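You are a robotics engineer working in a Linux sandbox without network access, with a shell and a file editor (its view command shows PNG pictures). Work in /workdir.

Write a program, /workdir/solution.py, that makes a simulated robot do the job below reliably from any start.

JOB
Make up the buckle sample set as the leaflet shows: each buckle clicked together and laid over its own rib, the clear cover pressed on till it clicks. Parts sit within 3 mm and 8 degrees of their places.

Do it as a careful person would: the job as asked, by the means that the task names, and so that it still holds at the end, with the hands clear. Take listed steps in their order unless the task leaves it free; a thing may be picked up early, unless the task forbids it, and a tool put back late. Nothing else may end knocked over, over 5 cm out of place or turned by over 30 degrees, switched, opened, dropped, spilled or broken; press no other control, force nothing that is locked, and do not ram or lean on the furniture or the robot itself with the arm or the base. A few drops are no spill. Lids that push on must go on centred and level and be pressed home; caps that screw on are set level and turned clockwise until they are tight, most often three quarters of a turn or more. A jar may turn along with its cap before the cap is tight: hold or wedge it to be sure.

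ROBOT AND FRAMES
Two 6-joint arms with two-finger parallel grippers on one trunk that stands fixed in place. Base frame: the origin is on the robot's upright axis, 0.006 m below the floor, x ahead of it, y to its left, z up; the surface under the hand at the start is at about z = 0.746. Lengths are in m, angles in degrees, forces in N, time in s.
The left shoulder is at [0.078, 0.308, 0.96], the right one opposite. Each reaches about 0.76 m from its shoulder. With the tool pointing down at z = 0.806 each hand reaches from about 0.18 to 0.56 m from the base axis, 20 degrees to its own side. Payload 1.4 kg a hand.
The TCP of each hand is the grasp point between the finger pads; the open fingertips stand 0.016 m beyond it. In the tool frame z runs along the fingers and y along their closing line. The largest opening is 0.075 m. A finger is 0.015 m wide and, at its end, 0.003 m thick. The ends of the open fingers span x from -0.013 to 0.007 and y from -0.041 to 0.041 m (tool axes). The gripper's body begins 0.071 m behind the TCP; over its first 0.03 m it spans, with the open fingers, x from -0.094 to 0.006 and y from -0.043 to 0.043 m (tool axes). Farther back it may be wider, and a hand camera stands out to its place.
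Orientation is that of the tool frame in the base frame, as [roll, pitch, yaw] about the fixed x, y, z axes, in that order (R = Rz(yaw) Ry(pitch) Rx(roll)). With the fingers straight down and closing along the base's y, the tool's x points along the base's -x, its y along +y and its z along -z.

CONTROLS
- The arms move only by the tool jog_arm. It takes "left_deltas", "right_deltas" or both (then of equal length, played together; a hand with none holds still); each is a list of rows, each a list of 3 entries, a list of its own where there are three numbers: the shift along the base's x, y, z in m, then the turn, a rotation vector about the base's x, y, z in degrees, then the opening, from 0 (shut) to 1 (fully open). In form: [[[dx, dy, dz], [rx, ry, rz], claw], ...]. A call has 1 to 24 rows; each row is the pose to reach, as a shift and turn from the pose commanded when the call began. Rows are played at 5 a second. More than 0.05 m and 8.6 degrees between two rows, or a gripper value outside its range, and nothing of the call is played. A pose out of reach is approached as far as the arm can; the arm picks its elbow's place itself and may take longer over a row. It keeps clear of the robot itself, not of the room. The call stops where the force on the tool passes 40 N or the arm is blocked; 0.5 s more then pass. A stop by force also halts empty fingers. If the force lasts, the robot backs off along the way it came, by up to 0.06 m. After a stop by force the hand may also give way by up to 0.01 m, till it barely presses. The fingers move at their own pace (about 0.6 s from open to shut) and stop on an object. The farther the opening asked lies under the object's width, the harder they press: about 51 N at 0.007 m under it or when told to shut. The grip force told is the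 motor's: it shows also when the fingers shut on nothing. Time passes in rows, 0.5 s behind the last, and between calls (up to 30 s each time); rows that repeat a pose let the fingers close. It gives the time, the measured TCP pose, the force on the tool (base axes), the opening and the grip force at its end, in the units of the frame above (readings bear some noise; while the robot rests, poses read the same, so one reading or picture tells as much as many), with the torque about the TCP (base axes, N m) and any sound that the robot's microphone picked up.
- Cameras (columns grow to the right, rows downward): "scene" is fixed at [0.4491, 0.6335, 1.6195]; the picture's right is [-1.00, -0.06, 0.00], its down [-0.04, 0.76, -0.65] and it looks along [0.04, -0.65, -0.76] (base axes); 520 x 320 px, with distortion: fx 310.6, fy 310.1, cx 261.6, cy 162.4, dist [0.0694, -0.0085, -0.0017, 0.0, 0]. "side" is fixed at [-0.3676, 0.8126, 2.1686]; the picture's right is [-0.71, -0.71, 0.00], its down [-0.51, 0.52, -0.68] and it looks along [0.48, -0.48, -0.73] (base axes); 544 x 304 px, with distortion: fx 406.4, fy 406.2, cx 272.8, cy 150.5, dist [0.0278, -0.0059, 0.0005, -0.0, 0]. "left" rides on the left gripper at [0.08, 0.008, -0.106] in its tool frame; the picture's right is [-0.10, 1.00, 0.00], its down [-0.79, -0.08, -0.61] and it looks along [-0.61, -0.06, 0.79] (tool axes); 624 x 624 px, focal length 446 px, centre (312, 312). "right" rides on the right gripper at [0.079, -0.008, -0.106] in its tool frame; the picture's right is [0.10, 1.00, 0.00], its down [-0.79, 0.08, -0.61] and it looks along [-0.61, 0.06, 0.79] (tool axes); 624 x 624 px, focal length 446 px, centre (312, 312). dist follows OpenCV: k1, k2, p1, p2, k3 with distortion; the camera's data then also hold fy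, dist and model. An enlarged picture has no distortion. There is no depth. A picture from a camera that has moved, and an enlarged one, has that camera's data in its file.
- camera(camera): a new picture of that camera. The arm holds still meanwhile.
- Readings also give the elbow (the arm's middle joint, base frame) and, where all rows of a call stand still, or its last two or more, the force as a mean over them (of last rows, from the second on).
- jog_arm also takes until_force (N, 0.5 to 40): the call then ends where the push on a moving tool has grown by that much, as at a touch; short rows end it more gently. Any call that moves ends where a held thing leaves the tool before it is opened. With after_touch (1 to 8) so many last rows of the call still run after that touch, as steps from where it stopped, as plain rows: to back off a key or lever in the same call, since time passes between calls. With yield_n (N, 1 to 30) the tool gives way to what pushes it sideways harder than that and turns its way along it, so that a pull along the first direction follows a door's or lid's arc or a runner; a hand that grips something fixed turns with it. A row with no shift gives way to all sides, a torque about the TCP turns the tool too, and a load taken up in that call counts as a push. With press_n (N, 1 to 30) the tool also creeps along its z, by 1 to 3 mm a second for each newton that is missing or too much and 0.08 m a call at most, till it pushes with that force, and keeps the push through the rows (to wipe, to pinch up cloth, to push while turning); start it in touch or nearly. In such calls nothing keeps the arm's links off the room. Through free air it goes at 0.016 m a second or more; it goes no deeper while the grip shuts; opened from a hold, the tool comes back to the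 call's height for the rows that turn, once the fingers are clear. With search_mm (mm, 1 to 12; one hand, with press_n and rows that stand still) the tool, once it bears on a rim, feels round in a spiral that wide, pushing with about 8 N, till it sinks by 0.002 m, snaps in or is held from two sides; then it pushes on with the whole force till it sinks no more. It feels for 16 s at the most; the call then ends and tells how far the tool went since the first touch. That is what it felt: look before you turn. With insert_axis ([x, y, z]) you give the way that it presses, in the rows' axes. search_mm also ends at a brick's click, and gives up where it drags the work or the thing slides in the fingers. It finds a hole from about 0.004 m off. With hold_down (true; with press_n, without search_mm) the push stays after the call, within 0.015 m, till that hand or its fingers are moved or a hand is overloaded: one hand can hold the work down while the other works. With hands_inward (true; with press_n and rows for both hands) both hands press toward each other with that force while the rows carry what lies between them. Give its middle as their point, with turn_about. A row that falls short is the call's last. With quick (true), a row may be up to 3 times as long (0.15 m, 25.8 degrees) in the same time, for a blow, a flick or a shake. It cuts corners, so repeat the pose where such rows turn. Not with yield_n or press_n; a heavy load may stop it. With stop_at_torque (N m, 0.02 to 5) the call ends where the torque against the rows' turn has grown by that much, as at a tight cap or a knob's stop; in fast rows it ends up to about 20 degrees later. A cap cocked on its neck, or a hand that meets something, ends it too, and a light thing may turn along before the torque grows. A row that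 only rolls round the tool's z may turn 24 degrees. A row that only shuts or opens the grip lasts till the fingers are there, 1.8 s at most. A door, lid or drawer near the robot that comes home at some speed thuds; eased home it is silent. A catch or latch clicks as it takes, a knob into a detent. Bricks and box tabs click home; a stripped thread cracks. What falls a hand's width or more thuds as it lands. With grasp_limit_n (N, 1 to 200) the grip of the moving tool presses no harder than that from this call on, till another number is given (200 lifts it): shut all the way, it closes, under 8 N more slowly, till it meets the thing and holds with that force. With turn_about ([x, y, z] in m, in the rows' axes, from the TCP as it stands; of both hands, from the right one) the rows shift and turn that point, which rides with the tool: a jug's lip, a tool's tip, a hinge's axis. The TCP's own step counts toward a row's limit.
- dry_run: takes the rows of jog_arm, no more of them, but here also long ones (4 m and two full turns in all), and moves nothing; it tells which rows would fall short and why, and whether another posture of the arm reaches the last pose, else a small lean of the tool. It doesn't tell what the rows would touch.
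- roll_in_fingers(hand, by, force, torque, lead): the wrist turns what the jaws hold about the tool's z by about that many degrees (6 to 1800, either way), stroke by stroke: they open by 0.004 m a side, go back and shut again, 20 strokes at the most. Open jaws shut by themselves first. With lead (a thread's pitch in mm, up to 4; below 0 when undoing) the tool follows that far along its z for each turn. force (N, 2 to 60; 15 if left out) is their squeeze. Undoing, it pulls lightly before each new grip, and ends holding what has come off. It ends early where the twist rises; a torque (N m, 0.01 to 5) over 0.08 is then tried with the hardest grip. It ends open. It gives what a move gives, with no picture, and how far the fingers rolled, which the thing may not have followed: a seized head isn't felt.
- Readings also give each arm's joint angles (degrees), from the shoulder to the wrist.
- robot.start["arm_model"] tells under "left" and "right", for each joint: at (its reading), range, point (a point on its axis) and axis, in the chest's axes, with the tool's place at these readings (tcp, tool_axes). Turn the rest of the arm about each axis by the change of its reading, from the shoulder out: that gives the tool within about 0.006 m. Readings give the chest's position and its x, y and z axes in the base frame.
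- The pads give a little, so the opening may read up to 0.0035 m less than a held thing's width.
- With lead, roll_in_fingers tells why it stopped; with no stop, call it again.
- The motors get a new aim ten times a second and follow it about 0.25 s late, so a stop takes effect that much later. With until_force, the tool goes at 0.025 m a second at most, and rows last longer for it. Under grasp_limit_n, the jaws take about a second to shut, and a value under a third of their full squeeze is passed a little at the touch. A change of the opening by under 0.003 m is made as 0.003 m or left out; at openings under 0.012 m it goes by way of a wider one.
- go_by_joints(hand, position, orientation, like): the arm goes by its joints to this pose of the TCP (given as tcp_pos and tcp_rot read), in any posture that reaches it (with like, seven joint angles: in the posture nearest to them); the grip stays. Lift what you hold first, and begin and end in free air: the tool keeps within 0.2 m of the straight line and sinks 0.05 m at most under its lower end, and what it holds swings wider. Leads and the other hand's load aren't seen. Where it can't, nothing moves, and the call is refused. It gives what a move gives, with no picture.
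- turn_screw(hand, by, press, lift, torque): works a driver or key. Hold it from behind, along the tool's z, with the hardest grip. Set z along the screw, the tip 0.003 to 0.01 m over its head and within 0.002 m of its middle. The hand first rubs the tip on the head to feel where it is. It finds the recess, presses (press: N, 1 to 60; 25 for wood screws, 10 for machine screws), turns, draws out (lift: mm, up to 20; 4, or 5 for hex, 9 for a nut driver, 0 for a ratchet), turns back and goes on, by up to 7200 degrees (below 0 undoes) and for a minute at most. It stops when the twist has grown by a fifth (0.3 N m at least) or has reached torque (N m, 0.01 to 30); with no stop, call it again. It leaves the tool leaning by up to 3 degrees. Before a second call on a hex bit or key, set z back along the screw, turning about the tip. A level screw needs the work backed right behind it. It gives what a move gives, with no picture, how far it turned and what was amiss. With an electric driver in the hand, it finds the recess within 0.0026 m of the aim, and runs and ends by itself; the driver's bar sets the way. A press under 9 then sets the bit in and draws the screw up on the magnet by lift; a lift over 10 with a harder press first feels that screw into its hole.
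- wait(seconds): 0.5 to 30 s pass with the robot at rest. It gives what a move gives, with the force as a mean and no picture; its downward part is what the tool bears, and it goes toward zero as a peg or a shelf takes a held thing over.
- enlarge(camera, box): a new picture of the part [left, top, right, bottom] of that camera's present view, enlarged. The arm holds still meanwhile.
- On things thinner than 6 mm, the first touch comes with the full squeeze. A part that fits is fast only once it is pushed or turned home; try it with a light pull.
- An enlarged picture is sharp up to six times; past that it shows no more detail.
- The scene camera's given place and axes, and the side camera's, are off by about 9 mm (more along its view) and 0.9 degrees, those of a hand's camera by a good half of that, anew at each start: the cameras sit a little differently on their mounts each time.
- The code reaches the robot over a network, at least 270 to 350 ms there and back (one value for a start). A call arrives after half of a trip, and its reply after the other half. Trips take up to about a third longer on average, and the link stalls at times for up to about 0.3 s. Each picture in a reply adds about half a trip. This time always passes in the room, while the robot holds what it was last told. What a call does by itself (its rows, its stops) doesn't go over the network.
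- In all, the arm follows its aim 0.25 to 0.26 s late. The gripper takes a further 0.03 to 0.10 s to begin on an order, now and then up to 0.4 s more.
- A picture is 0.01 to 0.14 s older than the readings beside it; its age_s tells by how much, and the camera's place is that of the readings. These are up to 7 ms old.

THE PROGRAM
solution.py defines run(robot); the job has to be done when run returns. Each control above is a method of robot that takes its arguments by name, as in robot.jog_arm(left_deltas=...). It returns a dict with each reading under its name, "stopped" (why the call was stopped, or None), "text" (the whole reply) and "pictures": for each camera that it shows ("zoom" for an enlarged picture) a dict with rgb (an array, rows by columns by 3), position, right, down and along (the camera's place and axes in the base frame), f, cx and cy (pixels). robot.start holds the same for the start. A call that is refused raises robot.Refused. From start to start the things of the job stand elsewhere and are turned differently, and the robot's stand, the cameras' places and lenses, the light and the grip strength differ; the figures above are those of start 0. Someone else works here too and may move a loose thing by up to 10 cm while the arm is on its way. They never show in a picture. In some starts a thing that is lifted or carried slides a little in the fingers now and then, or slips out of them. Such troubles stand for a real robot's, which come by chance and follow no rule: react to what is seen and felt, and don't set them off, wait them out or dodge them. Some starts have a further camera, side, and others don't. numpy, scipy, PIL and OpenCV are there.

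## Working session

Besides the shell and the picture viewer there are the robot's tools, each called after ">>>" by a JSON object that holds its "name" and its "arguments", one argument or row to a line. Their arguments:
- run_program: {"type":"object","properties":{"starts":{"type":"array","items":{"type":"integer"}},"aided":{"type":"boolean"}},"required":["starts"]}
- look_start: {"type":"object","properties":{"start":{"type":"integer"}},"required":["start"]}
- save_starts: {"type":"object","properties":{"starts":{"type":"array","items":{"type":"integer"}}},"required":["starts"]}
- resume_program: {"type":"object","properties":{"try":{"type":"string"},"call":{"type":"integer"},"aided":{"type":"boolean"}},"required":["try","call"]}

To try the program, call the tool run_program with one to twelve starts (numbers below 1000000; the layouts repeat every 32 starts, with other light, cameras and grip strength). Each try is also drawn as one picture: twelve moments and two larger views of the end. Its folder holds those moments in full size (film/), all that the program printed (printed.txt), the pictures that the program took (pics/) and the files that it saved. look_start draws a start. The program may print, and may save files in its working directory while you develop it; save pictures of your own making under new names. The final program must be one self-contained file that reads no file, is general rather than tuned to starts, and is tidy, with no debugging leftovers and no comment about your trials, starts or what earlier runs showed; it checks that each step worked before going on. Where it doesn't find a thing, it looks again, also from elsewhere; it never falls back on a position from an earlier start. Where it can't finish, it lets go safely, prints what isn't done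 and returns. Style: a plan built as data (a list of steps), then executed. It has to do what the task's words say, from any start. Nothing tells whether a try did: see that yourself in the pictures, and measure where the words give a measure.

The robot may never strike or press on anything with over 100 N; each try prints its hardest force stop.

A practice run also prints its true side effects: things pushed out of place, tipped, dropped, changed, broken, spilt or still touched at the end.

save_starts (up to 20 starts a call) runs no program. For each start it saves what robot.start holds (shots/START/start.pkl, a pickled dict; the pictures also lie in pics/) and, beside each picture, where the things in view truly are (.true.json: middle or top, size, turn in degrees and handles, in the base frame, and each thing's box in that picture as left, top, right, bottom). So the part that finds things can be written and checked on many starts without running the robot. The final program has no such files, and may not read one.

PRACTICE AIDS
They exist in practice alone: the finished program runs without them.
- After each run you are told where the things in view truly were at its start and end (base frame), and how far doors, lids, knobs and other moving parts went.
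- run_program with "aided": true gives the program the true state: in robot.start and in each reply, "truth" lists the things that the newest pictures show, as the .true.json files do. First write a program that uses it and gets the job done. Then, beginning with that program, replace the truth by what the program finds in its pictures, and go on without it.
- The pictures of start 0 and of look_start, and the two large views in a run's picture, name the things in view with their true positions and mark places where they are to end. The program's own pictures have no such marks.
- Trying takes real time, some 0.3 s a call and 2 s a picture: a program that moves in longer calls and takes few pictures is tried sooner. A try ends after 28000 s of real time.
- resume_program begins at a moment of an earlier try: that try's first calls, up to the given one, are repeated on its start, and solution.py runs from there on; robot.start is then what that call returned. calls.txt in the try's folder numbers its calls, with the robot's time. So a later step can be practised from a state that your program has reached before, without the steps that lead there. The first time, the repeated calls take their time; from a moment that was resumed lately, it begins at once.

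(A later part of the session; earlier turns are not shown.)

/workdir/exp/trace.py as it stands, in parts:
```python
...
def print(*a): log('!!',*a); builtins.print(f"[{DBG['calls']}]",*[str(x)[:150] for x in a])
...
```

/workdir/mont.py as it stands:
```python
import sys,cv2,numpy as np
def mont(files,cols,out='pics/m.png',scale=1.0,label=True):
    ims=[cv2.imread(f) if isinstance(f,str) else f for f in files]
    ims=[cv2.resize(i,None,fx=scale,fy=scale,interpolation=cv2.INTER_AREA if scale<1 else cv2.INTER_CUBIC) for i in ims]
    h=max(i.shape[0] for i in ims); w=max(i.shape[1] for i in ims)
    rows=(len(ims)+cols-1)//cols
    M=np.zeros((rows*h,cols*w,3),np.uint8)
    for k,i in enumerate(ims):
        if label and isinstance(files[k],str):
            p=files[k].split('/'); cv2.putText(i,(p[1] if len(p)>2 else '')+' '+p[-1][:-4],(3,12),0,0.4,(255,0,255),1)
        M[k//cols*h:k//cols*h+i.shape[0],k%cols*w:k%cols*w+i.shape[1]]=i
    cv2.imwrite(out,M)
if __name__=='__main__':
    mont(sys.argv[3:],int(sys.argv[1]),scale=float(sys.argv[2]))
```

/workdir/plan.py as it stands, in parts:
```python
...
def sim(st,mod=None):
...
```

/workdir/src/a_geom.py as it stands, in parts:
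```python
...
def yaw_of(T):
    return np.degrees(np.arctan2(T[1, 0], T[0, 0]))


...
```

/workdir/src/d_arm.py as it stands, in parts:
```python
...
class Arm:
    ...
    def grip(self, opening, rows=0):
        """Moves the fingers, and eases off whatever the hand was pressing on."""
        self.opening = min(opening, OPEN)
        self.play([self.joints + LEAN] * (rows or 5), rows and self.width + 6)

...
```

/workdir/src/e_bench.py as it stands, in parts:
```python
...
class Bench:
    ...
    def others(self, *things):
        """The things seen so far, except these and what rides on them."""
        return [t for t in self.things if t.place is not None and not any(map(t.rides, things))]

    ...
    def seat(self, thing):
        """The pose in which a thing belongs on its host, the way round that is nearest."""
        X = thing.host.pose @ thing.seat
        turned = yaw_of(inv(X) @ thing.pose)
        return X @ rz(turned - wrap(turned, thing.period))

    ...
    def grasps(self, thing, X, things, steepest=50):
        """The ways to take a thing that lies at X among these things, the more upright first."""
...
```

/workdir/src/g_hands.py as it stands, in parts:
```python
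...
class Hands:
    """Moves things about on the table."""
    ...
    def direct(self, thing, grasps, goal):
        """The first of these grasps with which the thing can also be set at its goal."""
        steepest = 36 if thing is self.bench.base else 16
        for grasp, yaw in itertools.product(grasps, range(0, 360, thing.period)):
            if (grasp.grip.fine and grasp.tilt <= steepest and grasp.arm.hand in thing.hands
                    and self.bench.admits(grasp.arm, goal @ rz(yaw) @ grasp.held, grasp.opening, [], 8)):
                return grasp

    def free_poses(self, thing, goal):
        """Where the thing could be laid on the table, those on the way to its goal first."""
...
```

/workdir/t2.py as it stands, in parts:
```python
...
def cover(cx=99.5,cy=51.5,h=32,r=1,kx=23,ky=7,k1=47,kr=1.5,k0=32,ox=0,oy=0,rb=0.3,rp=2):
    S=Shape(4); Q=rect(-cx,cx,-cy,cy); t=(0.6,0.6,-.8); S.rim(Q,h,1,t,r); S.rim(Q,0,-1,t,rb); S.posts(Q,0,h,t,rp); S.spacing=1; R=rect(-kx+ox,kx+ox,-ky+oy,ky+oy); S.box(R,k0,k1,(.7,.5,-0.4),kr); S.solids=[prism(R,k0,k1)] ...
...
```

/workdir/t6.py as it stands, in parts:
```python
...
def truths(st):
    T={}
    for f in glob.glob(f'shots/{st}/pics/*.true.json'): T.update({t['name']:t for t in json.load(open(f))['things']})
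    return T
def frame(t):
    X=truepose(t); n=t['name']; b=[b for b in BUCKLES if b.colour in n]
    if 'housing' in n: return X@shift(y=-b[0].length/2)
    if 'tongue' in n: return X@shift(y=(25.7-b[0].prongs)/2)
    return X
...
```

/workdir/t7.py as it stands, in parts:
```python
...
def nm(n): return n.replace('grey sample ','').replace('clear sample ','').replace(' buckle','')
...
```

```bash
cd /workdir && cat > t30.py <<'E'
from plan import *
import plan
keep=[]
sim(26,keep.append); b=keep[0]
print(b.edges.round(2)); print(b.cover.spot)
H=Hands(b,None); c=b.cover; T={nm(n):t for n,t in truths(26).items()}; c.put(frame(T['cover'])); goal=b.seat(c); print(c.spot,yaw_of(c.pose))
things=b.others(c); n=0
for i,X in enumerate(H.free_poses(c,goal)):
    if i>400: break
    d=H.direct(c,b.grasps(c,X,things,8),goal)
    if d or i<10:
        print(i,X[:2,3],round(yaw_of(X)),bool(d),[(g.arm.hand[0],g.grip.yaw,g.tilt) for g in b.grasps(c,X,things)]); n+=1
        if n>22: break
E
python3 t30.py; python3 mont.py 2 1.6 shots/26/pics/*scene.png shots/26/pics/*side.png
```

```text
26 l0 [ 365.   10. -130.] l0 l2>l0 l0>l0 r22>r0 DRAG45/120,r50>r12 DRAG60/120,r42>r0 l38>l4>l4>l4> llllll 5
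[[  -1.      0.    150.  ]
 [   1.     -0.   -898.  ]
 [  -0.52   -0.85   71.02]
 [   0.9     0.44 -886.3 ]
 [  -1.     -0.01  155.35]
 [  -1.     -0.06  159.75]
 [  -0.64   -0.77  113.95]
 [  -0.71   -0.71  137.18]
 [  -0.     -1.   -356.  ]
 [  -0.45    0.89 -417.7 ]
 [  -0.54    0.84 -342.22]
 [  -0.58    0.81 -313.17]
 [  -0.55    0.83 -328.38]
 [   0.      1.   -696.  ]
 [   0.71    0.71 -929.14]
 [   0.72   -0.69 -780.03]
 [   0.71   -0.71 -773.57]]
[365.    10.   743.23]
[641. 263. 737.] -44.0
0 [530. 180.] -130 False [('l', 90, 4), ('l', 90, 6), ('l', 90, 2), ('l', 90, 8), ('l', 180, 0), ('l', 90, 10), ('l', 180, 2), ('l', 90, 12), ('l', 180, 4), ('l', 90, 14), ('l', 180, 6), ('l', 0, 0), ('l', 90, 16), ('l', 180, 8), ('l', 90, 18), ('l', 180, 10), ('l', 0, 2), ('l', 90, 20), ('l', 180, 12), ('l', 0, 4), ('l', 90, 22), ('l', 180, 14), ('l', 0, 6), ('l', 90, 24), ('l', 180, 16), ('l', 0, 8), ('l', 90, 26), ('l', 180, 18), ('l', 90, 28), ('l', 180, 20), ('l', 90, 30), ('l', 180, 22), ('l', 90, 32), ('l', 180, 24), ('l', 90, 34), ('l', 180, 26), ('l', 90, 36), ('l', 180, 28), ('l', 90, 38), ('l', 180, 30), ('l', 90, 40), ('l', 180, 32), ('l', 90, 42), ('l', 180, 34), ('l', 90, 44), ('l', 180, 36), ('l', 90, 46), ('l', 180, 38), ('l', 90, 48), ('l', 180, 40), ('l', 90, 50), ('l', 180, 42), ('l', 180, 44), ('l', 180, 46), ('l', 180, 48), ('l', 180, 50), ('r', 180, 50), ('r', 180, 48), ('r', 180, 46)]
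1 [560. 150.] -130 False [('l', 90, 14), ('l', 0, 0), ('l', 90, 12), ('l', 90, 16), ('l', 0, 2), ('l', 90, 18), ('l', 90, 10), ('l', 0, 4), ('l', 90, 20), ('l', 0, 6), ('l', 90, 22), ('l', 90, 24), ('l', 0, 8), ('l', 90, 26), ('l', 180, 12), ('l', 180, 14), ('l', 180, 10), ('l', 180, 16), ('l', 180, 18), ('l', 90, 28), ('l', 180, 20), ('l', 90, 30), ('l', 180, 22), ('l', 90, 32), ('l', 180, 24), ('l', 90, 34), ('l', 180, 26), ('l', 90, 36), ('l', 180, 28), ('l', 90, 38), ('l', 180, 30), ('l', 90, 40), ('l', 180, 32), ('l', 90, 42), ('l', 180, 34), ('l', 90, 44), ('l', 180, 36), ('l', 90, 46), ('l', 180, 38), ('l', 90, 48), ('l', 180, 40), ('l', 90, 50), ('l', 180, 42), ('l', 180, 44), ('l', 180, 46), ('l', 180, 48), ('l', 180, 50), ('r', 180, 50), ('r', 180, 48), ('r', 180, 46)]
2 [560. 180.] -130 False [('l', 90, 12), ('l', 90, 14), ('l', 90, 10), ('l', 90, 16), ('l', 0, 0), ('l', 90, 8), ('l', 90, 18), ('l', 0, 2), ('l', 90, 20), ('l', 0, 4), ('l', 90, 22), ('l', 180, 10), ('l', 180, 12), ('l', 180, 8), ('l', 180, 14), ('l', 180, 6), ('l', 90, 24), ('l', 180, 16), ('l', 90, 26), ('l', 180, 18), ('l', 90, 28), ('l', 180, 20), ('l', 90, 30), ('l', 180, 22), ('l', 90, 32), ('l', 180, 24), ('l', 90, 34), ('l', 180, 26), ('l', 90, 36), ('l', 180, 28), ('l', 90, 38), ('l', 180, 30), ('l', 90, 40), ('l', 180, 32), ('l', 90, 42), ('l', 180, 34), ('l', 90, 44), ('l', 180, 36), ('l', 90, 46), ('l', 180, 38), ('l', 90, 48), ('l', 180, 40), ('l', 90, 50), ('l', 180, 42), ('l', 180, 44), ('l', 180, 46), ('l', 180, 48), ('l', 180, 50)]
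3 [530. 210.] -130 False [('l', 90, 2), ('l', 90, 4), ('l', 90, 0), ('l', 90, 6), ('l', 90, 8), ('l', 180, 0), ('l', 90, 10), ('l', 180, 2), ('l', 90, 12), ('l', 180, 4), ('l', 90, 14), ('l', 180, 6), ('l', 90, 16), ('l', 180, 8), ('l', 90, 18), ('l', 180, 10), ('l', 90, 20), ('l', 180, 12), ('l', 90, 22), ('l', 180, 14), ('l', 90, 24), ('l', 180, 16), ('l', 90, 26), ('l', 180, 18), ('l', 90, 28), ('l', 180, 20), ('l', 90, 30), ('l', 180, 22), ('l', 90, 32), ('l', 180, 24), ('l', 90, 34), ('l', 180, 26), ('l', 90, 36), ('l', 180, 28), ('l', 90, 38), ('l', 180, 30), ('l', 90, 40), ('l', 180, 32), ('l', 90, 42), ('l', 180, 34), ('l', 90, 44), ('l', 180, 36), ('l', 90, 46), ('l', 180, 38), ('l', 90, 48), ('l', 180, 40), ('l', 90, 50), ('l', 180, 42), ('l', 180, 44), ('l', 180, 46), ('l', 180, 48), ('l', 180, 50)]
4 [500. 210.] -130 False [('l', 90, 0), ('l', 90, 2), ('l', 90, 4), ('l', 90, 6), ('l', 90, 8), ('l', 180, 0), ('l', 90, 10), ('l', 180, 2), ('l', 90, 12), ('l', 180, 4), ('l', 90, 14), ('l', 180, 6), ('l', 90, 16), ('l', 180, 8), ('l', 0, 0), ('l', 90, 18), ('l', 180, 10), ('l', 90, 20), ('l', 180, 12), ('l', 90, 22), ('l', 180, 14), ('l', 90, 24), ('l', 180, 16), ('l', 90, 26), ('l', 180, 18), ('l', 90, 28), ('l', 180, 20), ('l', 90, 30), ('l', 180, 22), ('l', 90, 32), ('l', 180, 24), ('l', 90, 34), ('l', 180, 26), ('l', 90, 36), ('l', 180, 28), ('l', 90, 38), ('l', 180, 30), ('l', 90, 40), ('l', 180, 32), ('l', 90, 42), ('l', 180, 34), ('l', 90, 44), ('l', 180, 36), ('l', 90, 46), ('l', 180, 38), ('l', 90, 48), ('l', 180, 40), ('l', 90, 50), ('l', 180, 42), ('l', 180, 44), ('l', 180, 46), ('l', 180, 48), ('l', 180, 50), ('r', 180, 50), ('r', 180, 48), ('r', 180, 46)]
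5 [560. 210.] -130 False [('l', 90, 10), ('l', 90, 12), ('l', 90, 8), ('l', 90, 14), ('l', 90, 16), ('l', 90, 18), ('l', 180, 10), ('l', 180, 8), ('l', 180, 6), ('l', 90, 20), ('l', 180, 12), ('l', 180, 4), ('l', 90, 22), ('l', 180, 14), ('l', 90, 24), ('l', 180, 16), ('l', 90, 26), ('l', 180, 18), ('l', 90, 28), ('l', 180, 20), ('l', 90, 30), ('l', 180, 22), ('l', 90, 32), ('l', 180, 24), ('l', 90, 34), ('l', 180, 26), ('l', 90, 36), ('l', 180, 28), ('l', 90, 38), ('l', 180, 30), ('l', 90, 40), ('l', 180, 32), ('l', 90, 42), ('l', 180, 34), ('l', 90, 44), ('l', 180, 36), ('l', 90, 46), ('l', 180, 38), ('l', 90, 48), ('l', 180, 40), ('l', 90, 50), ('l', 180, 42), ('l', 180, 44), ('l', 180, 46), ('l', 180, 48), ('l', 180, 50)]
6 [530.   0.] -130 False [('l', 90, 22), ('l', 90, 20), ('l', 90, 24), ('l', 90, 26), ('l', 90, 18), ('l', 90, 28), ('l', 90, 30), ('r', 180, 22), ('l', 90, 32), ('r', 180, 24), ('r', 180, 20), ('l', 90, 34), ('r', 180, 26), ('r', 180, 18), ('l', 90, 36), ('r', 180, 28), ('l', 90, 38), ('r', 180, 30), ('l', 90, 40), ('r', 180, 32), ('l', 90, 42), ('r', 180, 34), ('l', 90, 44), ('r', 180, 36), ('l', 90, 46), ('r', 180, 38), ('l', 90, 48), ('r', 180, 40), ('l', 90, 50), ('r', 180, 42), ('r', 180, 44), ('r', 180, 46), ('r', 180, 48), ('r', 180, 50), ('r', 90, 50)]
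7 [560. 180.] -160 False [('l', 90, 12), ('l', 90, 14), ('l', 90, 10), ('l', 90, 8), ('l', 90, 16), ('l', 90, 18), ('l', 90, 20), ('l', 180, 12), ('l', 90, 22), ('l', 180, 14), ('l', 180, 10), ('l', 90, 24), ('l', 180, 16), ('l', 180, 8), ('l', 90, 26), ('l', 180, 18), ('l', 90, 28), ('l', 180, 20), ('l', 90, 30), ('l', 180, 22), ('l', 90, 32), ('l', 180, 24), ('l', 90, 34), ('l', 180, 26), ('l', 90, 36), ('l', 180, 28), ('l', 90, 38), ('l', 180, 30), ('l', 90, 40), ('l', 180, 32), ('l', 90, 42), ('l', 180, 34), ('l', 90, 44), ('l', 180, 36), ('l', 90, 46), ('l', 180, 38), ('l', 90, 48), ('l', 180, 40), ('l', 90, 50), ('l', 180, 42), ('l', 180, 44), ('l', 180, 46), ('l', 180, 48), ('l', 180, 50)]
8 [560. 180.] -100 False [('l', 180, 0), ('l', 90, 12), ('l', 180, 2), ('l', 90, 14), ('l', 90, 10), ('l', 0, 0), ('l', 90, 16), ('l', 180, 4), ('l', 0, 2), ('l', 90, 8), ('l', 0, 4), ('l', 90, 18), ('l', 180, 6), ('l', 0, 6), ('l', 90, 20), ('l', 180, 8), ('l', 0, 8), ('l', 90, 22), ('l', 0, 10), ('l', 180, 10), ('l', 90, 24), ('l', 0, 12), ('l', 180, 12), ('l', 90, 26), ('l', 0, 14), ('l', 180, 14), ('l', 90, 28), ('l', 0, 16), ('l', 180, 16), ('l', 90, 30), ('l', 0, 18), ('l', 90, 32), ('l', 0, 20), ('l', 180, 18), ('l', 90, 34), ('l', 0, 22), ('l', 180, 20), ('l', 90, 36), ('l', 0, 24), ('l', 180, 22), ('l', 90, 38), ('l', 0, 26), ('l', 90, 40), ('l', 0, 28), ('l', 180, 24), ('l', 90, 42), ('l', 0, 30), ('l', 90, 44), ('l', 0, 32), ('l', 90, 46), ('l', 0, 34), ('l', 90, 48), ('l', 90, 50), ('l', 0, 36), ('l', 0, 38), ('l', 0, 40), ('l', 0, 42)]
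9 [560. 240.] -130 False [('l', 90, 10), ('l', 90, 8), ('l', 90, 12), ('l', 90, 6), ('l', 90, 14), ('l', 90, 16), ('l', 180, 8), ('l', 180, 6), ('l', 90, 18), ('l', 180, 10), ('l', 180, 4), ('l', 90, 20), ('l', 180, 12), ('l', 90, 22), ('l', 180, 14), ('l', 90, 24), ('l', 180, 16), ('l', 90, 26), ('l', 180, 18), ('l', 90, 28), ('l', 180, 20), ('l', 90, 30), ('l', 180, 22), ('l', 90, 32), ('l', 180, 24), ('l', 90, 34), ('l', 180, 26), ('l', 90, 36), ('l', 180, 28), ('l', 90, 38), ('l', 180, 30), ('l', 90, 40), ('l', 180, 32), ('l', 90, 42), ('l', 180, 34), ('l', 90, 44), ('l', 180, 36), ('l', 90, 46), ('l', 180, 38), ('l', 90, 48), ('l', 180, 40), ('l', 90, 50), ('l', 180, 42), ('l', 180, 44), ('l', 180, 46), ('l', 180, 48), ('l', 180, 50)]
60 [500. -60.] -130 True [('r', 270, 0), ('r', 90, 0), ('r', 90, 2), ('r', 90, 4), ('r', 90, 6), ('r', 270, 2), ('r', 90, 8), ('r', 90, 10), ('r', 270, 4), ('r', 90, 12), ('r', 270, 6), ('r', 90, 14), ('r', 270, 8), ('r', 90, 16), ('r', 270, 10), ('r', 180, 8), ('r', 90, 18), ('r', 180, 10), ('r', 180, 6), ('r', 270, 12), ('r', 90, 20), ('r', 180, 12), ('r', 90, 22), ('r', 180, 14), ('r', 270, 14), ('r', 90, 24), ('r', 180, 16), ('l', 90, 24), ('r', 270, 16), ('l', 90, 26), ('r', 90, 26), ('r', 180, 18), ('l', 90, 22), ('r', 270, 18), ('l', 90, 28), ('r', 90, 28), ('r', 180, 20), ('l', 90, 30), ('r', 90, 30), ('r', 180, 22), ('l', 90, 32), ('r', 90, 32), ('r', 180, 24), ('l', 90, 34), ('r', 90, 34), ('r', 180, 26), ('l', 90, 36), ('r', 90, 36), ('r', 180, 28), ('l', 90, 38), ('r', 90, 38), ('r', 180, 30), ('l', 90, 40), ('r', 90, 40), ('r', 180, 32), ('l', 90, 42), ('r', 90, 42), ('r', 180, 34), ('l', 90, 44), ('r', 90, 44), ('r', 180, 36), ('l', 90, 46), ('r', 90, 46), ('r', 180, 38), ('l', 90, 48), ('r', 90, 48), ('r', 180, 40), ('l',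 90, 50), ('r', 90, 50), ('r', 180, 42), ('r', 180, 44), ('r', 180, 46), ('r', 180, 48), ('r', 180, 50)]
102 [290. 150.] -130 True [('l', 90, 0), ('r', 90, 0), ('l', 90, 2), ('r', 90, 2), ('l', 90, 4), ('r', 90, 4), ('r', 270, 0), ('l', 90, 6), ('r', 270, 2), ('r', 270, 4), ('r', 90, 6), ('l', 90, 8), ('l', 0, 0), ('l', 180, 0), ('r', 270, 6), ('r', 270, 8), ('r', 90, 8), ('l', 90, 10), ('l', 0, 2), ('l', 180, 2), ('r', 270, 10), ('l', 90, 12), ('l', 0, 4), ('l', 180, 4), ('r', 270, 12), ('r', 90, 10), ('l', 90, 14), ('l', 0, 6), ('l', 180, 6), ('r', 270, 14), ('r', 90, 12), ('l', 90, 16), ('l', 0, 8), ('l', 180, 8), ('r', 270, 16), ('r', 90, 14), ('l', 0, 10), ('l', 180, 10), ('r', 270, 18), ('r', 180, 10), ('l', 90, 18), ('r', 90, 16), ('r', 180, 8), ('l', 0, 12), ('l', 180, 12), ('r', 270, 20), ('r', 180, 12), ('l', 90, 20), ('l', 0, 14), ('l', 180, 14), ('r', 270, 22), ('r', 180, 14), ('r', 180, 6), ('r', 90, 18), ('l', 180, 16), ('r', 270, 24), ('r', 180, 16), ('l', 0, 16), ('l', 90, 22), ('l', 180, 18), ('r', 270, 26), ('r', 180, 18), ('r', 90, 20), ('l', 0, 18), ('l', 180, 20), ('r', 270, 28), ('r', 180, 20), ('l', 90, 24), ('l', 180, 22), ('r', 270, 30), ('r', 180, 22), ('r', 90, 22), ('l', 0, 20), ('l', 90, 26), ('l', 180, 24), ('r', 270, 32), ('r', 180, 24), ('l', 0, 22), ('l', 180, 26), ('r', 270, 34), ('r', 180, 26), ('l', 90, 28), ('l', 180, 28), ('r', 270, 36), ('r', 180, 28), ('l', 0, 24), ('l', 180, 30), ('r', 270, 38), ('r', 180, 30), ('l', 90, 30), ('l', 0, 26), ('l', 180, 32), ('r', 270, 40), ('r', 180, 32), ('l', 0, 28), ('l', 180, 34), ('r', 270, 42), ('r', 180, 34), ('r', 270, 44), ('r', 180, 36), ('l', 180, 36), ('l', 0, 30), ('r', 270, 46), ('r', 180, 38), ('l', 180, 38), ('r', 270, 48), ('r', 180, 40), ('l', 0, 32), ('r', 270, 50), ('r', 180, 42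), ('l', 180, 40), ('l', 0, 34), ('r', 180, 44), ('r', 180, 46), ('l', 180, 42), ('r', 180, 48), ('l', 180, 44), ('r', 180, 50), ('l', 180, 46), ('l', 180, 48), ('l', 180, 50)]
106 [530. -60.] -130 True [('r', 270, 0), ('r', 270, 2), ('r', 270, 4), ('r', 270, 6), ('r', 90, 16), ('r', 90, 14), ('r', 90, 18), ('r', 90, 20), ('r', 90, 22), ('r', 180, 16), ('r', 90, 24), ('r', 180, 14), ('r', 90, 26), ('r', 180, 18), ('r', 180, 12), ('r', 90, 28), ('r', 180, 20), ('l', 90, 30), ('r', 90, 30), ('r', 180, 22), ('l', 90, 28), ('l', 90, 32), ('r', 90, 32), ('r', 180, 24), ('l', 90, 26), ('l', 90, 34), ('r', 90, 34), ('r', 180, 26), ('l', 90, 36), ('r', 90, 36), ('r', 180, 28), ('l', 90, 38), ('r', 90, 38), ('r', 180, 30), ('l', 90, 40), ('r', 90, 40), ('r', 180, 32), ('l', 90, 42), ('r', 90, 42), ('r', 180, 34), ('l', 90, 44), ('r', 90, 44), ('r', 180, 36), ('l', 90, 46), ('r', 90, 46), ('r', 180, 38), ('l', 90, 48), ('r', 90, 48), ('r', 180, 40), ('l', 90, 50), ('r', 90, 50), ('r', 180, 42), ('r', 180, 44), ('r', 180, 46), ('r', 180, 48), ('r', 180, 50)]
190 [530. -90.] -130 True [('r', 270, 0), ('r', 270, 2), ('r', 270, 4), ('r', 90, 10), ('r', 90, 12), ('r', 90, 8), ('r', 90, 14), ('r', 270, 6), ('r', 90, 6), ('r', 90, 16), ('r', 90, 18), ('r', 90, 20), ('r', 180, 12), ('r', 90, 22), ('r', 180, 14), ('r', 180, 10), ('r', 90, 24), ('r', 180, 16), ('r', 180, 8), ('r', 90, 26), ('r', 180, 18), ('r', 90, 28), ('r', 180, 20), ('r', 90, 30), ('r', 180, 22), ('r', 90, 32), ('r', 180, 24), ('l', 90, 34), ('r', 90, 34), ('r', 180, 26), ('l', 90, 32), ('l', 90, 36), ('r', 90, 36), ('r', 180, 28), ('l', 90, 38), ('r', 90, 38), ('r', 180, 30), ('l', 90, 30), ('l', 90, 40), ('r', 90, 40), ('r', 180, 32), ('l', 90, 42), ('r', 90, 42), ('r', 180, 34), ('l', 90, 44), ('r', 90, 44), ('r', 180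, 36), ('l', 90, 46), ('r', 90, 46), ('r', 180, 38), ('l', 90, 48), ('r', 90, 48), ('r', 180, 40), ('l', 90, 50), ('r', 90, 50), ('r', 180, 42), ('r', 180, 44), ('r', 180, 46), ('r', 180, 48), ('r', 180, 50)]
253 [530. -90.] -160 True [('r', 90, 0), ('r', 90, 2), ('r', 270, 0), ('r', 90, 4), ('r', 270, 2), ('r', 270, 4), ('r', 90, 6), ('r', 270, 6), ('r', 90, 8), ('r', 270, 8), ('r', 270, 10), ('r', 90, 10), ('r', 270, 12), ('r', 90, 12), ('r', 270, 14), ('r', 90, 14), ('r', 180, 12), ('r', 270, 16), ('r', 180, 14), ('r', 270, 18), ('r', 180, 10), ('r', 90, 16), ('r', 180, 16), ('r', 270, 20), ('r', 90, 18), ('r', 180, 18), ('r', 270, 22), ('r', 90, 20), ('r', 180, 20), ('r', 270, 24), ('r', 180, 22), ('r', 270, 26), ('r', 90, 22), ('r', 180, 24), ('r', 270, 28), ('r', 180, 26), ('r', 270, 30), ('r', 180, 28), ('r', 270, 32), ('l', 90, 38), ('r', 180, 30), ('l', 90, 36), ('r', 270, 34), ('l', 90, 40), ('r', 180, 32), ('l', 90, 34), ('r', 270, 36), ('l', 90, 42), ('r', 180, 34), ('l', 90, 44), ('r', 180, 36), ('r', 270, 38), ('l', 90, 46), ('r', 180, 38), ('r', 270, 40), ('l', 90, 48), ('r', 180, 40), ('l', 90, 50), ('r', 180, 42), ('r', 270, 42), ('r', 180, 44), ('r', 270, 44), ('r', 180, 46), ('r', 180, 48), ('r', 180, 50)]
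383 [530. -90.] 140 True [('r', 270, 12), ('r', 270, 14), ('r', 270, 10), ('r', 270, 16), ('r', 0, 0), ('r', 270, 8), ('r', 270, 18), ('r', 0, 2), ('r', 270, 20), ('r', 0, 4), ('r', 270, 22), ('r', 180, 10), ('r', 180, 12), ('r', 180, 8), ('r', 180, 14), ('r', 0, 6), ('r', 180, 6), ('r', 270, 24), ('r', 180, 16), ('r', 270, 26), ('r', 180, 18), ('r', 270, 28), ('r', 180, 20), ('r', 270, 30), ('r', 180, 22), ('r', 270, 32), ('r', 180, 24), ('r', 270, 34), ('r', 180, 26), ('r', 270, 36), ('r', 180, 28), ('r', 270, 38), ('r', 180, 30), ('r', 270, 40), ('r', 180, 32), ('l', 180, 34), ('r', 270, 42), ('r', 180, 34), ('l', 180, 32), ('l', 180, 36), ('r', 270, 44), ('r', 180, 36), ('l', 180, 38), ('r', 270, 46), ('r', 180, 38), ('l', 180, 30), ('l', 180, 40), ('r', 270, 48), ('r', 180, 40), ('l', 180, 42), ('r', 270, 50), ('r', 180, 42), ('l', 180, 44), ('r', 180, 44), ('l', 180, 46), ('r', 180, 46), ('l', 180, 48), ('r', 180, 48), ('l', 180, 50), ('r', 180, 50)]
384 [530. -90.] -40 True [('r', 90, 12), ('r', 90, 14), ('r', 90, 10), ('r', 90, 16), ('r', 180, 0), ('r', 90, 8), ('r', 90, 18), ('r', 180, 2), ('r', 90, 20), ('r', 180, 4), ('r', 90, 22), ('r', 0, 10), ('r', 0, 12), ('r', 0, 8), ('r', 0, 14), ('r', 180, 6), ('r', 0, 6), ('r', 90, 24), ('r', 0, 16), ('r', 90, 26), ('r', 0, 18), ('r', 90, 28), ('r', 0, 20), ('r', 90, 30), ('r', 0, 22), ('r', 90, 32), ('r', 0, 24), ('r', 90, 34), ('r', 0, 26), ('r', 90, 36), ('r', 0, 28), ('r', 90, 38), ('r', 0, 30), ('r', 90, 40), ('r', 0, 32), ('l', 0, 34), ('r', 90, 42), ('r', 0, 34), ('l', 0, 32), ('l', 0, 36), ('r', 90, 44), ('r', 0, 36), ('l', 0, 38), ('r', 90, 46), ('r', 0, 38), ('l', 0, 30), ('l', 0, 40), ('r', 90, 48), ('r', 0, 40), ('l', 0, 42), ('r', 90, 50), ('r', 0, 42), ('l', 0, 44), ('r', 0, 44), ('l', 0, 46), ('r', 0, 46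), ('l', 0, 48), ('r', 0, 48), ('l', 0, 50), ('r', 0, 50)]
```

View /workdir/pics/m.png

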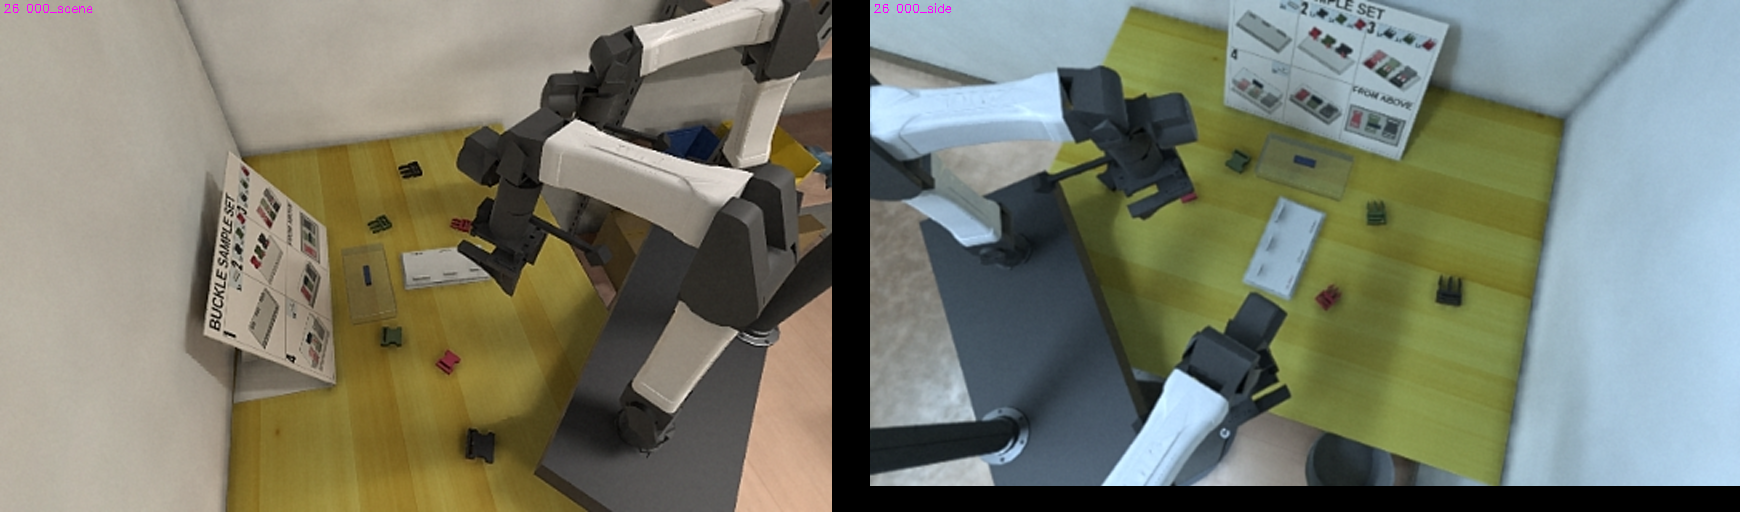

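```bash
cd /workdir && ls && wc -l src/* && cat mk.sh && cat plan.py
```

```text
basefits.pkl
bench7.pkl
c2.py
c3.py
c4.py
c6.py
c7.py
crop.py
dev.py
ed.py
exp
kin.py
lay_map.py
lib1.py
miss.py
mk.sh
mont.py
mv.py
old
pics
plan.py
rc.py
rl.py
rs.sh
runs
rv.py
shots
solution.py
src
st.sh
start0
t1.py
t10.py
t11.py
t12.py
t13.py
t14.py
t15.py
t16.py
t17.py
t18.py
t19.py
t2.py
t20.py
t21.py
t22.py
t23.py
t24.py
t25.py
t26.py
t27.py
t28.py
t29.py
t3.py
t30.py
t4.py
t5.py
t6.py
t7.py
t8.py
t9.py
tp.py
  161 src/a_geom.py
  265 src/b_fit.py
  208 src/c_shapes.py
   87 src/cc_find.py
  240 src/d_arm.py
  117 src/e_bench.py
  253 src/f_eyes.py
  147 src/g_hands.py
  272 src/h_job.py
 1750 total
#!/bin/bash
# mk.sh [exp files]: solution.py = src/*.py + experiment
cd /workdir; python3 - "$@" <<'P'
import sys,glob
open('solution.py','w').write('\n\n'.join(open(f).read().strip('\n')+'\n' for f in sorted(glob.glob('src/*.py'))+sys.argv[1:]))
compile(open('solution.py').read(),'solution.py','exec')
P
from t7 import *
import types,sys
def sim(st,mod=None):
    R=types.SimpleNamespace(start=pickle.load(open(f'shots/{st}/start.pkl','rb'))); job=Job(R); b=job.bench
    T={nm(n):t for n,t in truths(st).items()}; b.z=1000*T['base']['foot_top_z'][0]
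    for t in b.things:
        if t.name in T: t.put(frame(T[t.name]))
    b.edges=ConvexHull(np.vstack([Chart(View(R.start['pictures']['scene']),b.z).table(b.base.spot),apply(b.base.pose,1.5*b.base.underside)[:,:2]])).equations
    if mod: mod(b)
    out=[]
    def fetch(thing,goal):
        s=''
        for _ in range(4):
            g,stop=job.hands.choose(thing,goal)
            if g is None:
                T,way=next(job.hands.strokes(b.nearest_arm(thing.spot),thing),(None,None))
                if T is None: s+='NONE'; break
                s+=f'DRAG{180-slope_of(T):.0f}/{norm(way[:3,3]):.0f},'; thing.put(way@thing.pose); continue
            s+=f'{g.arm.hand[0]}{g.tilt}'
            if stop is None: break
            thing.put(stop); s+='>'
        out.append(s); thing.put(goal,None if thing is b.base else b.base)
    job.hands.fetch=fetch; job.hands.set_down=lambda t,X:t.put(X); job.hands.take=lambda t,g:out.append(f'aside:{t.name}:{g.tilt}') or True; job.eyes.locate=lambda *a:0
    t0=time.time(); job.draw_base(); out.append(str(np.r_[b.base.spot[:2],yaw_of(b.base.pose)].round()))
    for t in b.things[1:]:
        if t.found: fetch(t,b.seat(t))
    out.append(''.join(job.across(b.base.pose@k.seat,y,5)[0].hand[0] for k in BUCKLES for y in (-65,15)))
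    print(st,*out,round(time.time()-t0),flush=True)
if __name__=='__main__':
  for st in map(int,sys.argv[1:]) if sys.argv[1:] else range(32):
    try: sim(st)
    except Trouble as e: print(st,e)
```

```bash
cd /workdir && cat src/g_hands.py
```

```text
# ---------------------------------------------------------------- taking and setting down

class Hands:
    """Moves things about on the table."""

    def __init__(self, bench, eyes):
        self.bench, self.eyes = bench, eyes

    def obstacles(self, thing):
        """What the hand has to keep clear of when it takes this thing."""
        return [other for other in self.bench.others(thing) if not thing.rides(other)]

    def direct(self, thing, grasps, goal):
        """The first of these grasps with which the thing can also be set at its goal."""
        steepest = 36 if thing is self.bench.base else 16
        for grasp, yaw in itertools.product(grasps, range(0, 360, thing.period)):
            if (grasp.grip.fine and grasp.tilt <= steepest and grasp.arm.hand in thing.hands
                    and self.bench.admits(grasp.arm, goal @ rz(yaw) @ grasp.held, grasp.opening, [], 8)):
                return grasp

    def free_poses(self, thing, goal):
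        """Where the thing could be laid on the table, those on the way to its goal first."""
        bench, here, there = self.bench, thing.spot, apply(goal, thing.middle)
        spots = [np.array([x, y, bench.z]) for x in range(260, 580, 30) for y in range(-450, 451, 30)]
        choices = sorted(itertools.product(spots, range(-150, 181, 30)), key=lambda choice:
                         norm(choice[0] - here) + 1.5 * norm(choice[0] - there) + abs(choice[1]))
        poses = (thing.at(spot, yaw_of(goal) + yaw) for spot, yaw in choices)
        return (X for X in poses if bench.is_free(thing, X))

    def choose(self, thing, goal, aside=False):
        """A grasp for the thing and, unless it serves at the goal too, where to take a new hold."""
        bench, things = self.bench, self.bench.others(thing)
        grasps = bench.grasps(thing, footing(thing.pose), self.obstacles(thing))
        if not aside and self.direct(thing, grasps, goal):
            return self.direct(thing, grasps, goal), None
        first = {(grasp.arm, grasp.grip): grasp for grasp in grasps[::-1]}
        grasps = [grasp for grasp in grasps if first[grasp.arm, grasp.grip] is grasp][:4]
        stops = ((grasp, X) for X in self.free_poses(thing, goal) for grasp in grasps
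                 if bench.admits(grasp.arm, X @ grasp.held, grasp.opening + 10, things, 8))
        stops = list(itertools.islice(stops, 40)) if grasps else []
        for grasp, X in stops:
            if aside or self.direct(thing, bench.grasps(thing, X, things, 8), goal):
                return grasp, X
        return stops[0] if stops else (None, None)

    def fetch(self, thing, goal):
        """Gets a thing into a hand that can set it at its goal, and tells which."""
        for _ in range(8):
            grasp, stop = self.choose(thing, goal)
            if grasp is None:
                self.free(thing)
            elif self.take(thing, grasp):
                if stop is None:
                    return grasp.arm
                self.set_down(thing, stop)
        raise Trouble(f"the {thing.name} could not be brought within reach")

    def free(self, thing):
        """Drags a thing nearer or, failing that, makes room for the hand round it."""
        if not thing.carrier and self.drag(thing):
            return
        for other in sorted(self.bench.in_the_way(thing, thing.pose, 150), key=lambda t: t.distance(thing.spot)):
            if not thing.rides(other) and self.move_aside(other):
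                return
        raise Trouble(f"there is no way to take the {thing.name}")

    def strokes(self, arm, thing):
        """Poses with the shut fingers' tips on top of a thing, each with a free way toward the robot."""
        bench, others = self.bench, self.bench.others(thing)
        top = heading(arm.hand, apply(thing.pose, (*thing.grips[0][:2], thing.high[2] + 2)))
        for length, tilt, roll, veer in itertools.product((120, 60), range(30, 66, 5), (-95, 95),
                                                          (0, -25, 25, -50, 50)):
            T = top @ ry(-tilt) @ rz(roll) @ DOWN @ shift(1, 0, -TIP)
            ways = [shift(*-far * (top @ rz(veer))[:3, 0]) for far in range(0, length + 1, 20)]
            if (all(bench.admits(arm, way @ T, 0, others, 6) for way in ways)
                    and not any(bench.in_the_way(thing, way @ thing.pose, 12) for way in ways[1:])
                    and bench.on_table(thing, ways[-1] @ thing.pose)):
                yield T, ways[-1]

    def drag(self, thing):
        """Draws a thing over the table with the fingertips, and tells whether there was a way to."""
        arm, expected = self.bench.nearest_arm(thing.spot), thing.spot
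        T, way = next(self.strokes(arm, thing), (None, None))
        if T is None:
            return False
        arm.opening = 0
        self.bench.go(arm, arm.over(T, 45) @ shift(z=-30))
        self.eyes.locate(arm, thing)
        if norm(thing.spot - expected) < 25:
            T = shift(*thing.spot - expected) @ T
            arm.slide(arm.over(T, 15))
            arm.land(T, 15, touch=True)
            pressed = arm.over(arm.pose, -14)
            arm.follow(arm.line(arm.pose, pressed, 5) + arm.line(pressed, way @ pressed, 8))
            arm.slide(arm.over(way @ T, 45))
            thing.put(way @ thing.pose)
            arm.slide(arm.pose @ shift(z=-30))
            self.eyes.locate(arm, thing)
        return True

    def move_aside(self, thing):
        """Lays a thing on a free place, and tells whether there was a way to take it."""
        grasp, stop = self.choose(thing, thing.pose, aside=True)
        if grasp and self.take(thing, grasp):
            self.set_down(thing, stop)
        return grasp is not None

    def take(self, thing, grasp):
        """Looks at a thing from close by and takes it, unless it lies otherwise than planned."""
        bench, arm, expected = self.bench, grasp.arm, thing.pose
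        arm.opening = OPEN
        bench.go(arm, arm.over(footing(thing.pose) @ grasp.approach, 35) @ shift(z=-15))
        self.eyes.locate(arm, thing)
        T = footing(thing.pose) @ grasp.approach
        if (norm(offset(expected, thing.pose)) > 30
                or not bench.admits(arm, T, grasp.opening, self.obstacles(thing), 2)):
            return False
        arm.opening = grasp.opening
        arm.slide(arm.over(T, 18))
        arm.land(T, 18)
        arm.grip(0)
        if abs(arm.width + 1 - grasp.grip.width) > 2.5:
            raise Trouble(f"the fingers missed the {thing.name}")
        along, _, deeper = offset(T, arm.pose)[:3]
        thing.put(arm.pose @ inv(grasp.held @ shift(along, 0, deeper)), arm)
        self.eyes.check_load(arm.look(), arm)
        return True

    def set_down(self, thing, X):
        arm = thing.carrier
        self.bench.go(arm, arm.over(X @ inv(thing.place), 10))
        arm.dip(shift(z=-4) @ X, thing.place)
        self.let_go(thing)

    def put_aside(self, thing):
        """Lays a held thing on the nearest free place or, failing one, on what lies under it."""
        bench, arm = self.bench, thing.carrier
        poses = (X for X in self.free_poses(thing, thing.pose)
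                 if bench.admits(arm, X @ inv(thing.place), OPEN, bench.others(thing), 10))
        self.set_down(thing, next(poses, thing.at((*thing.spot[:2], bench.z), yaw_of(thing.pose))))

    def let_go(self, thing):
        arm = thing.carrier
        self.eyes.settle(thing, thing.pose)
        arm.grip(arm.width + 16)
        arm.slide(arm.over(arm.pose, 25), 8)
        arm.grip(OPEN)
```

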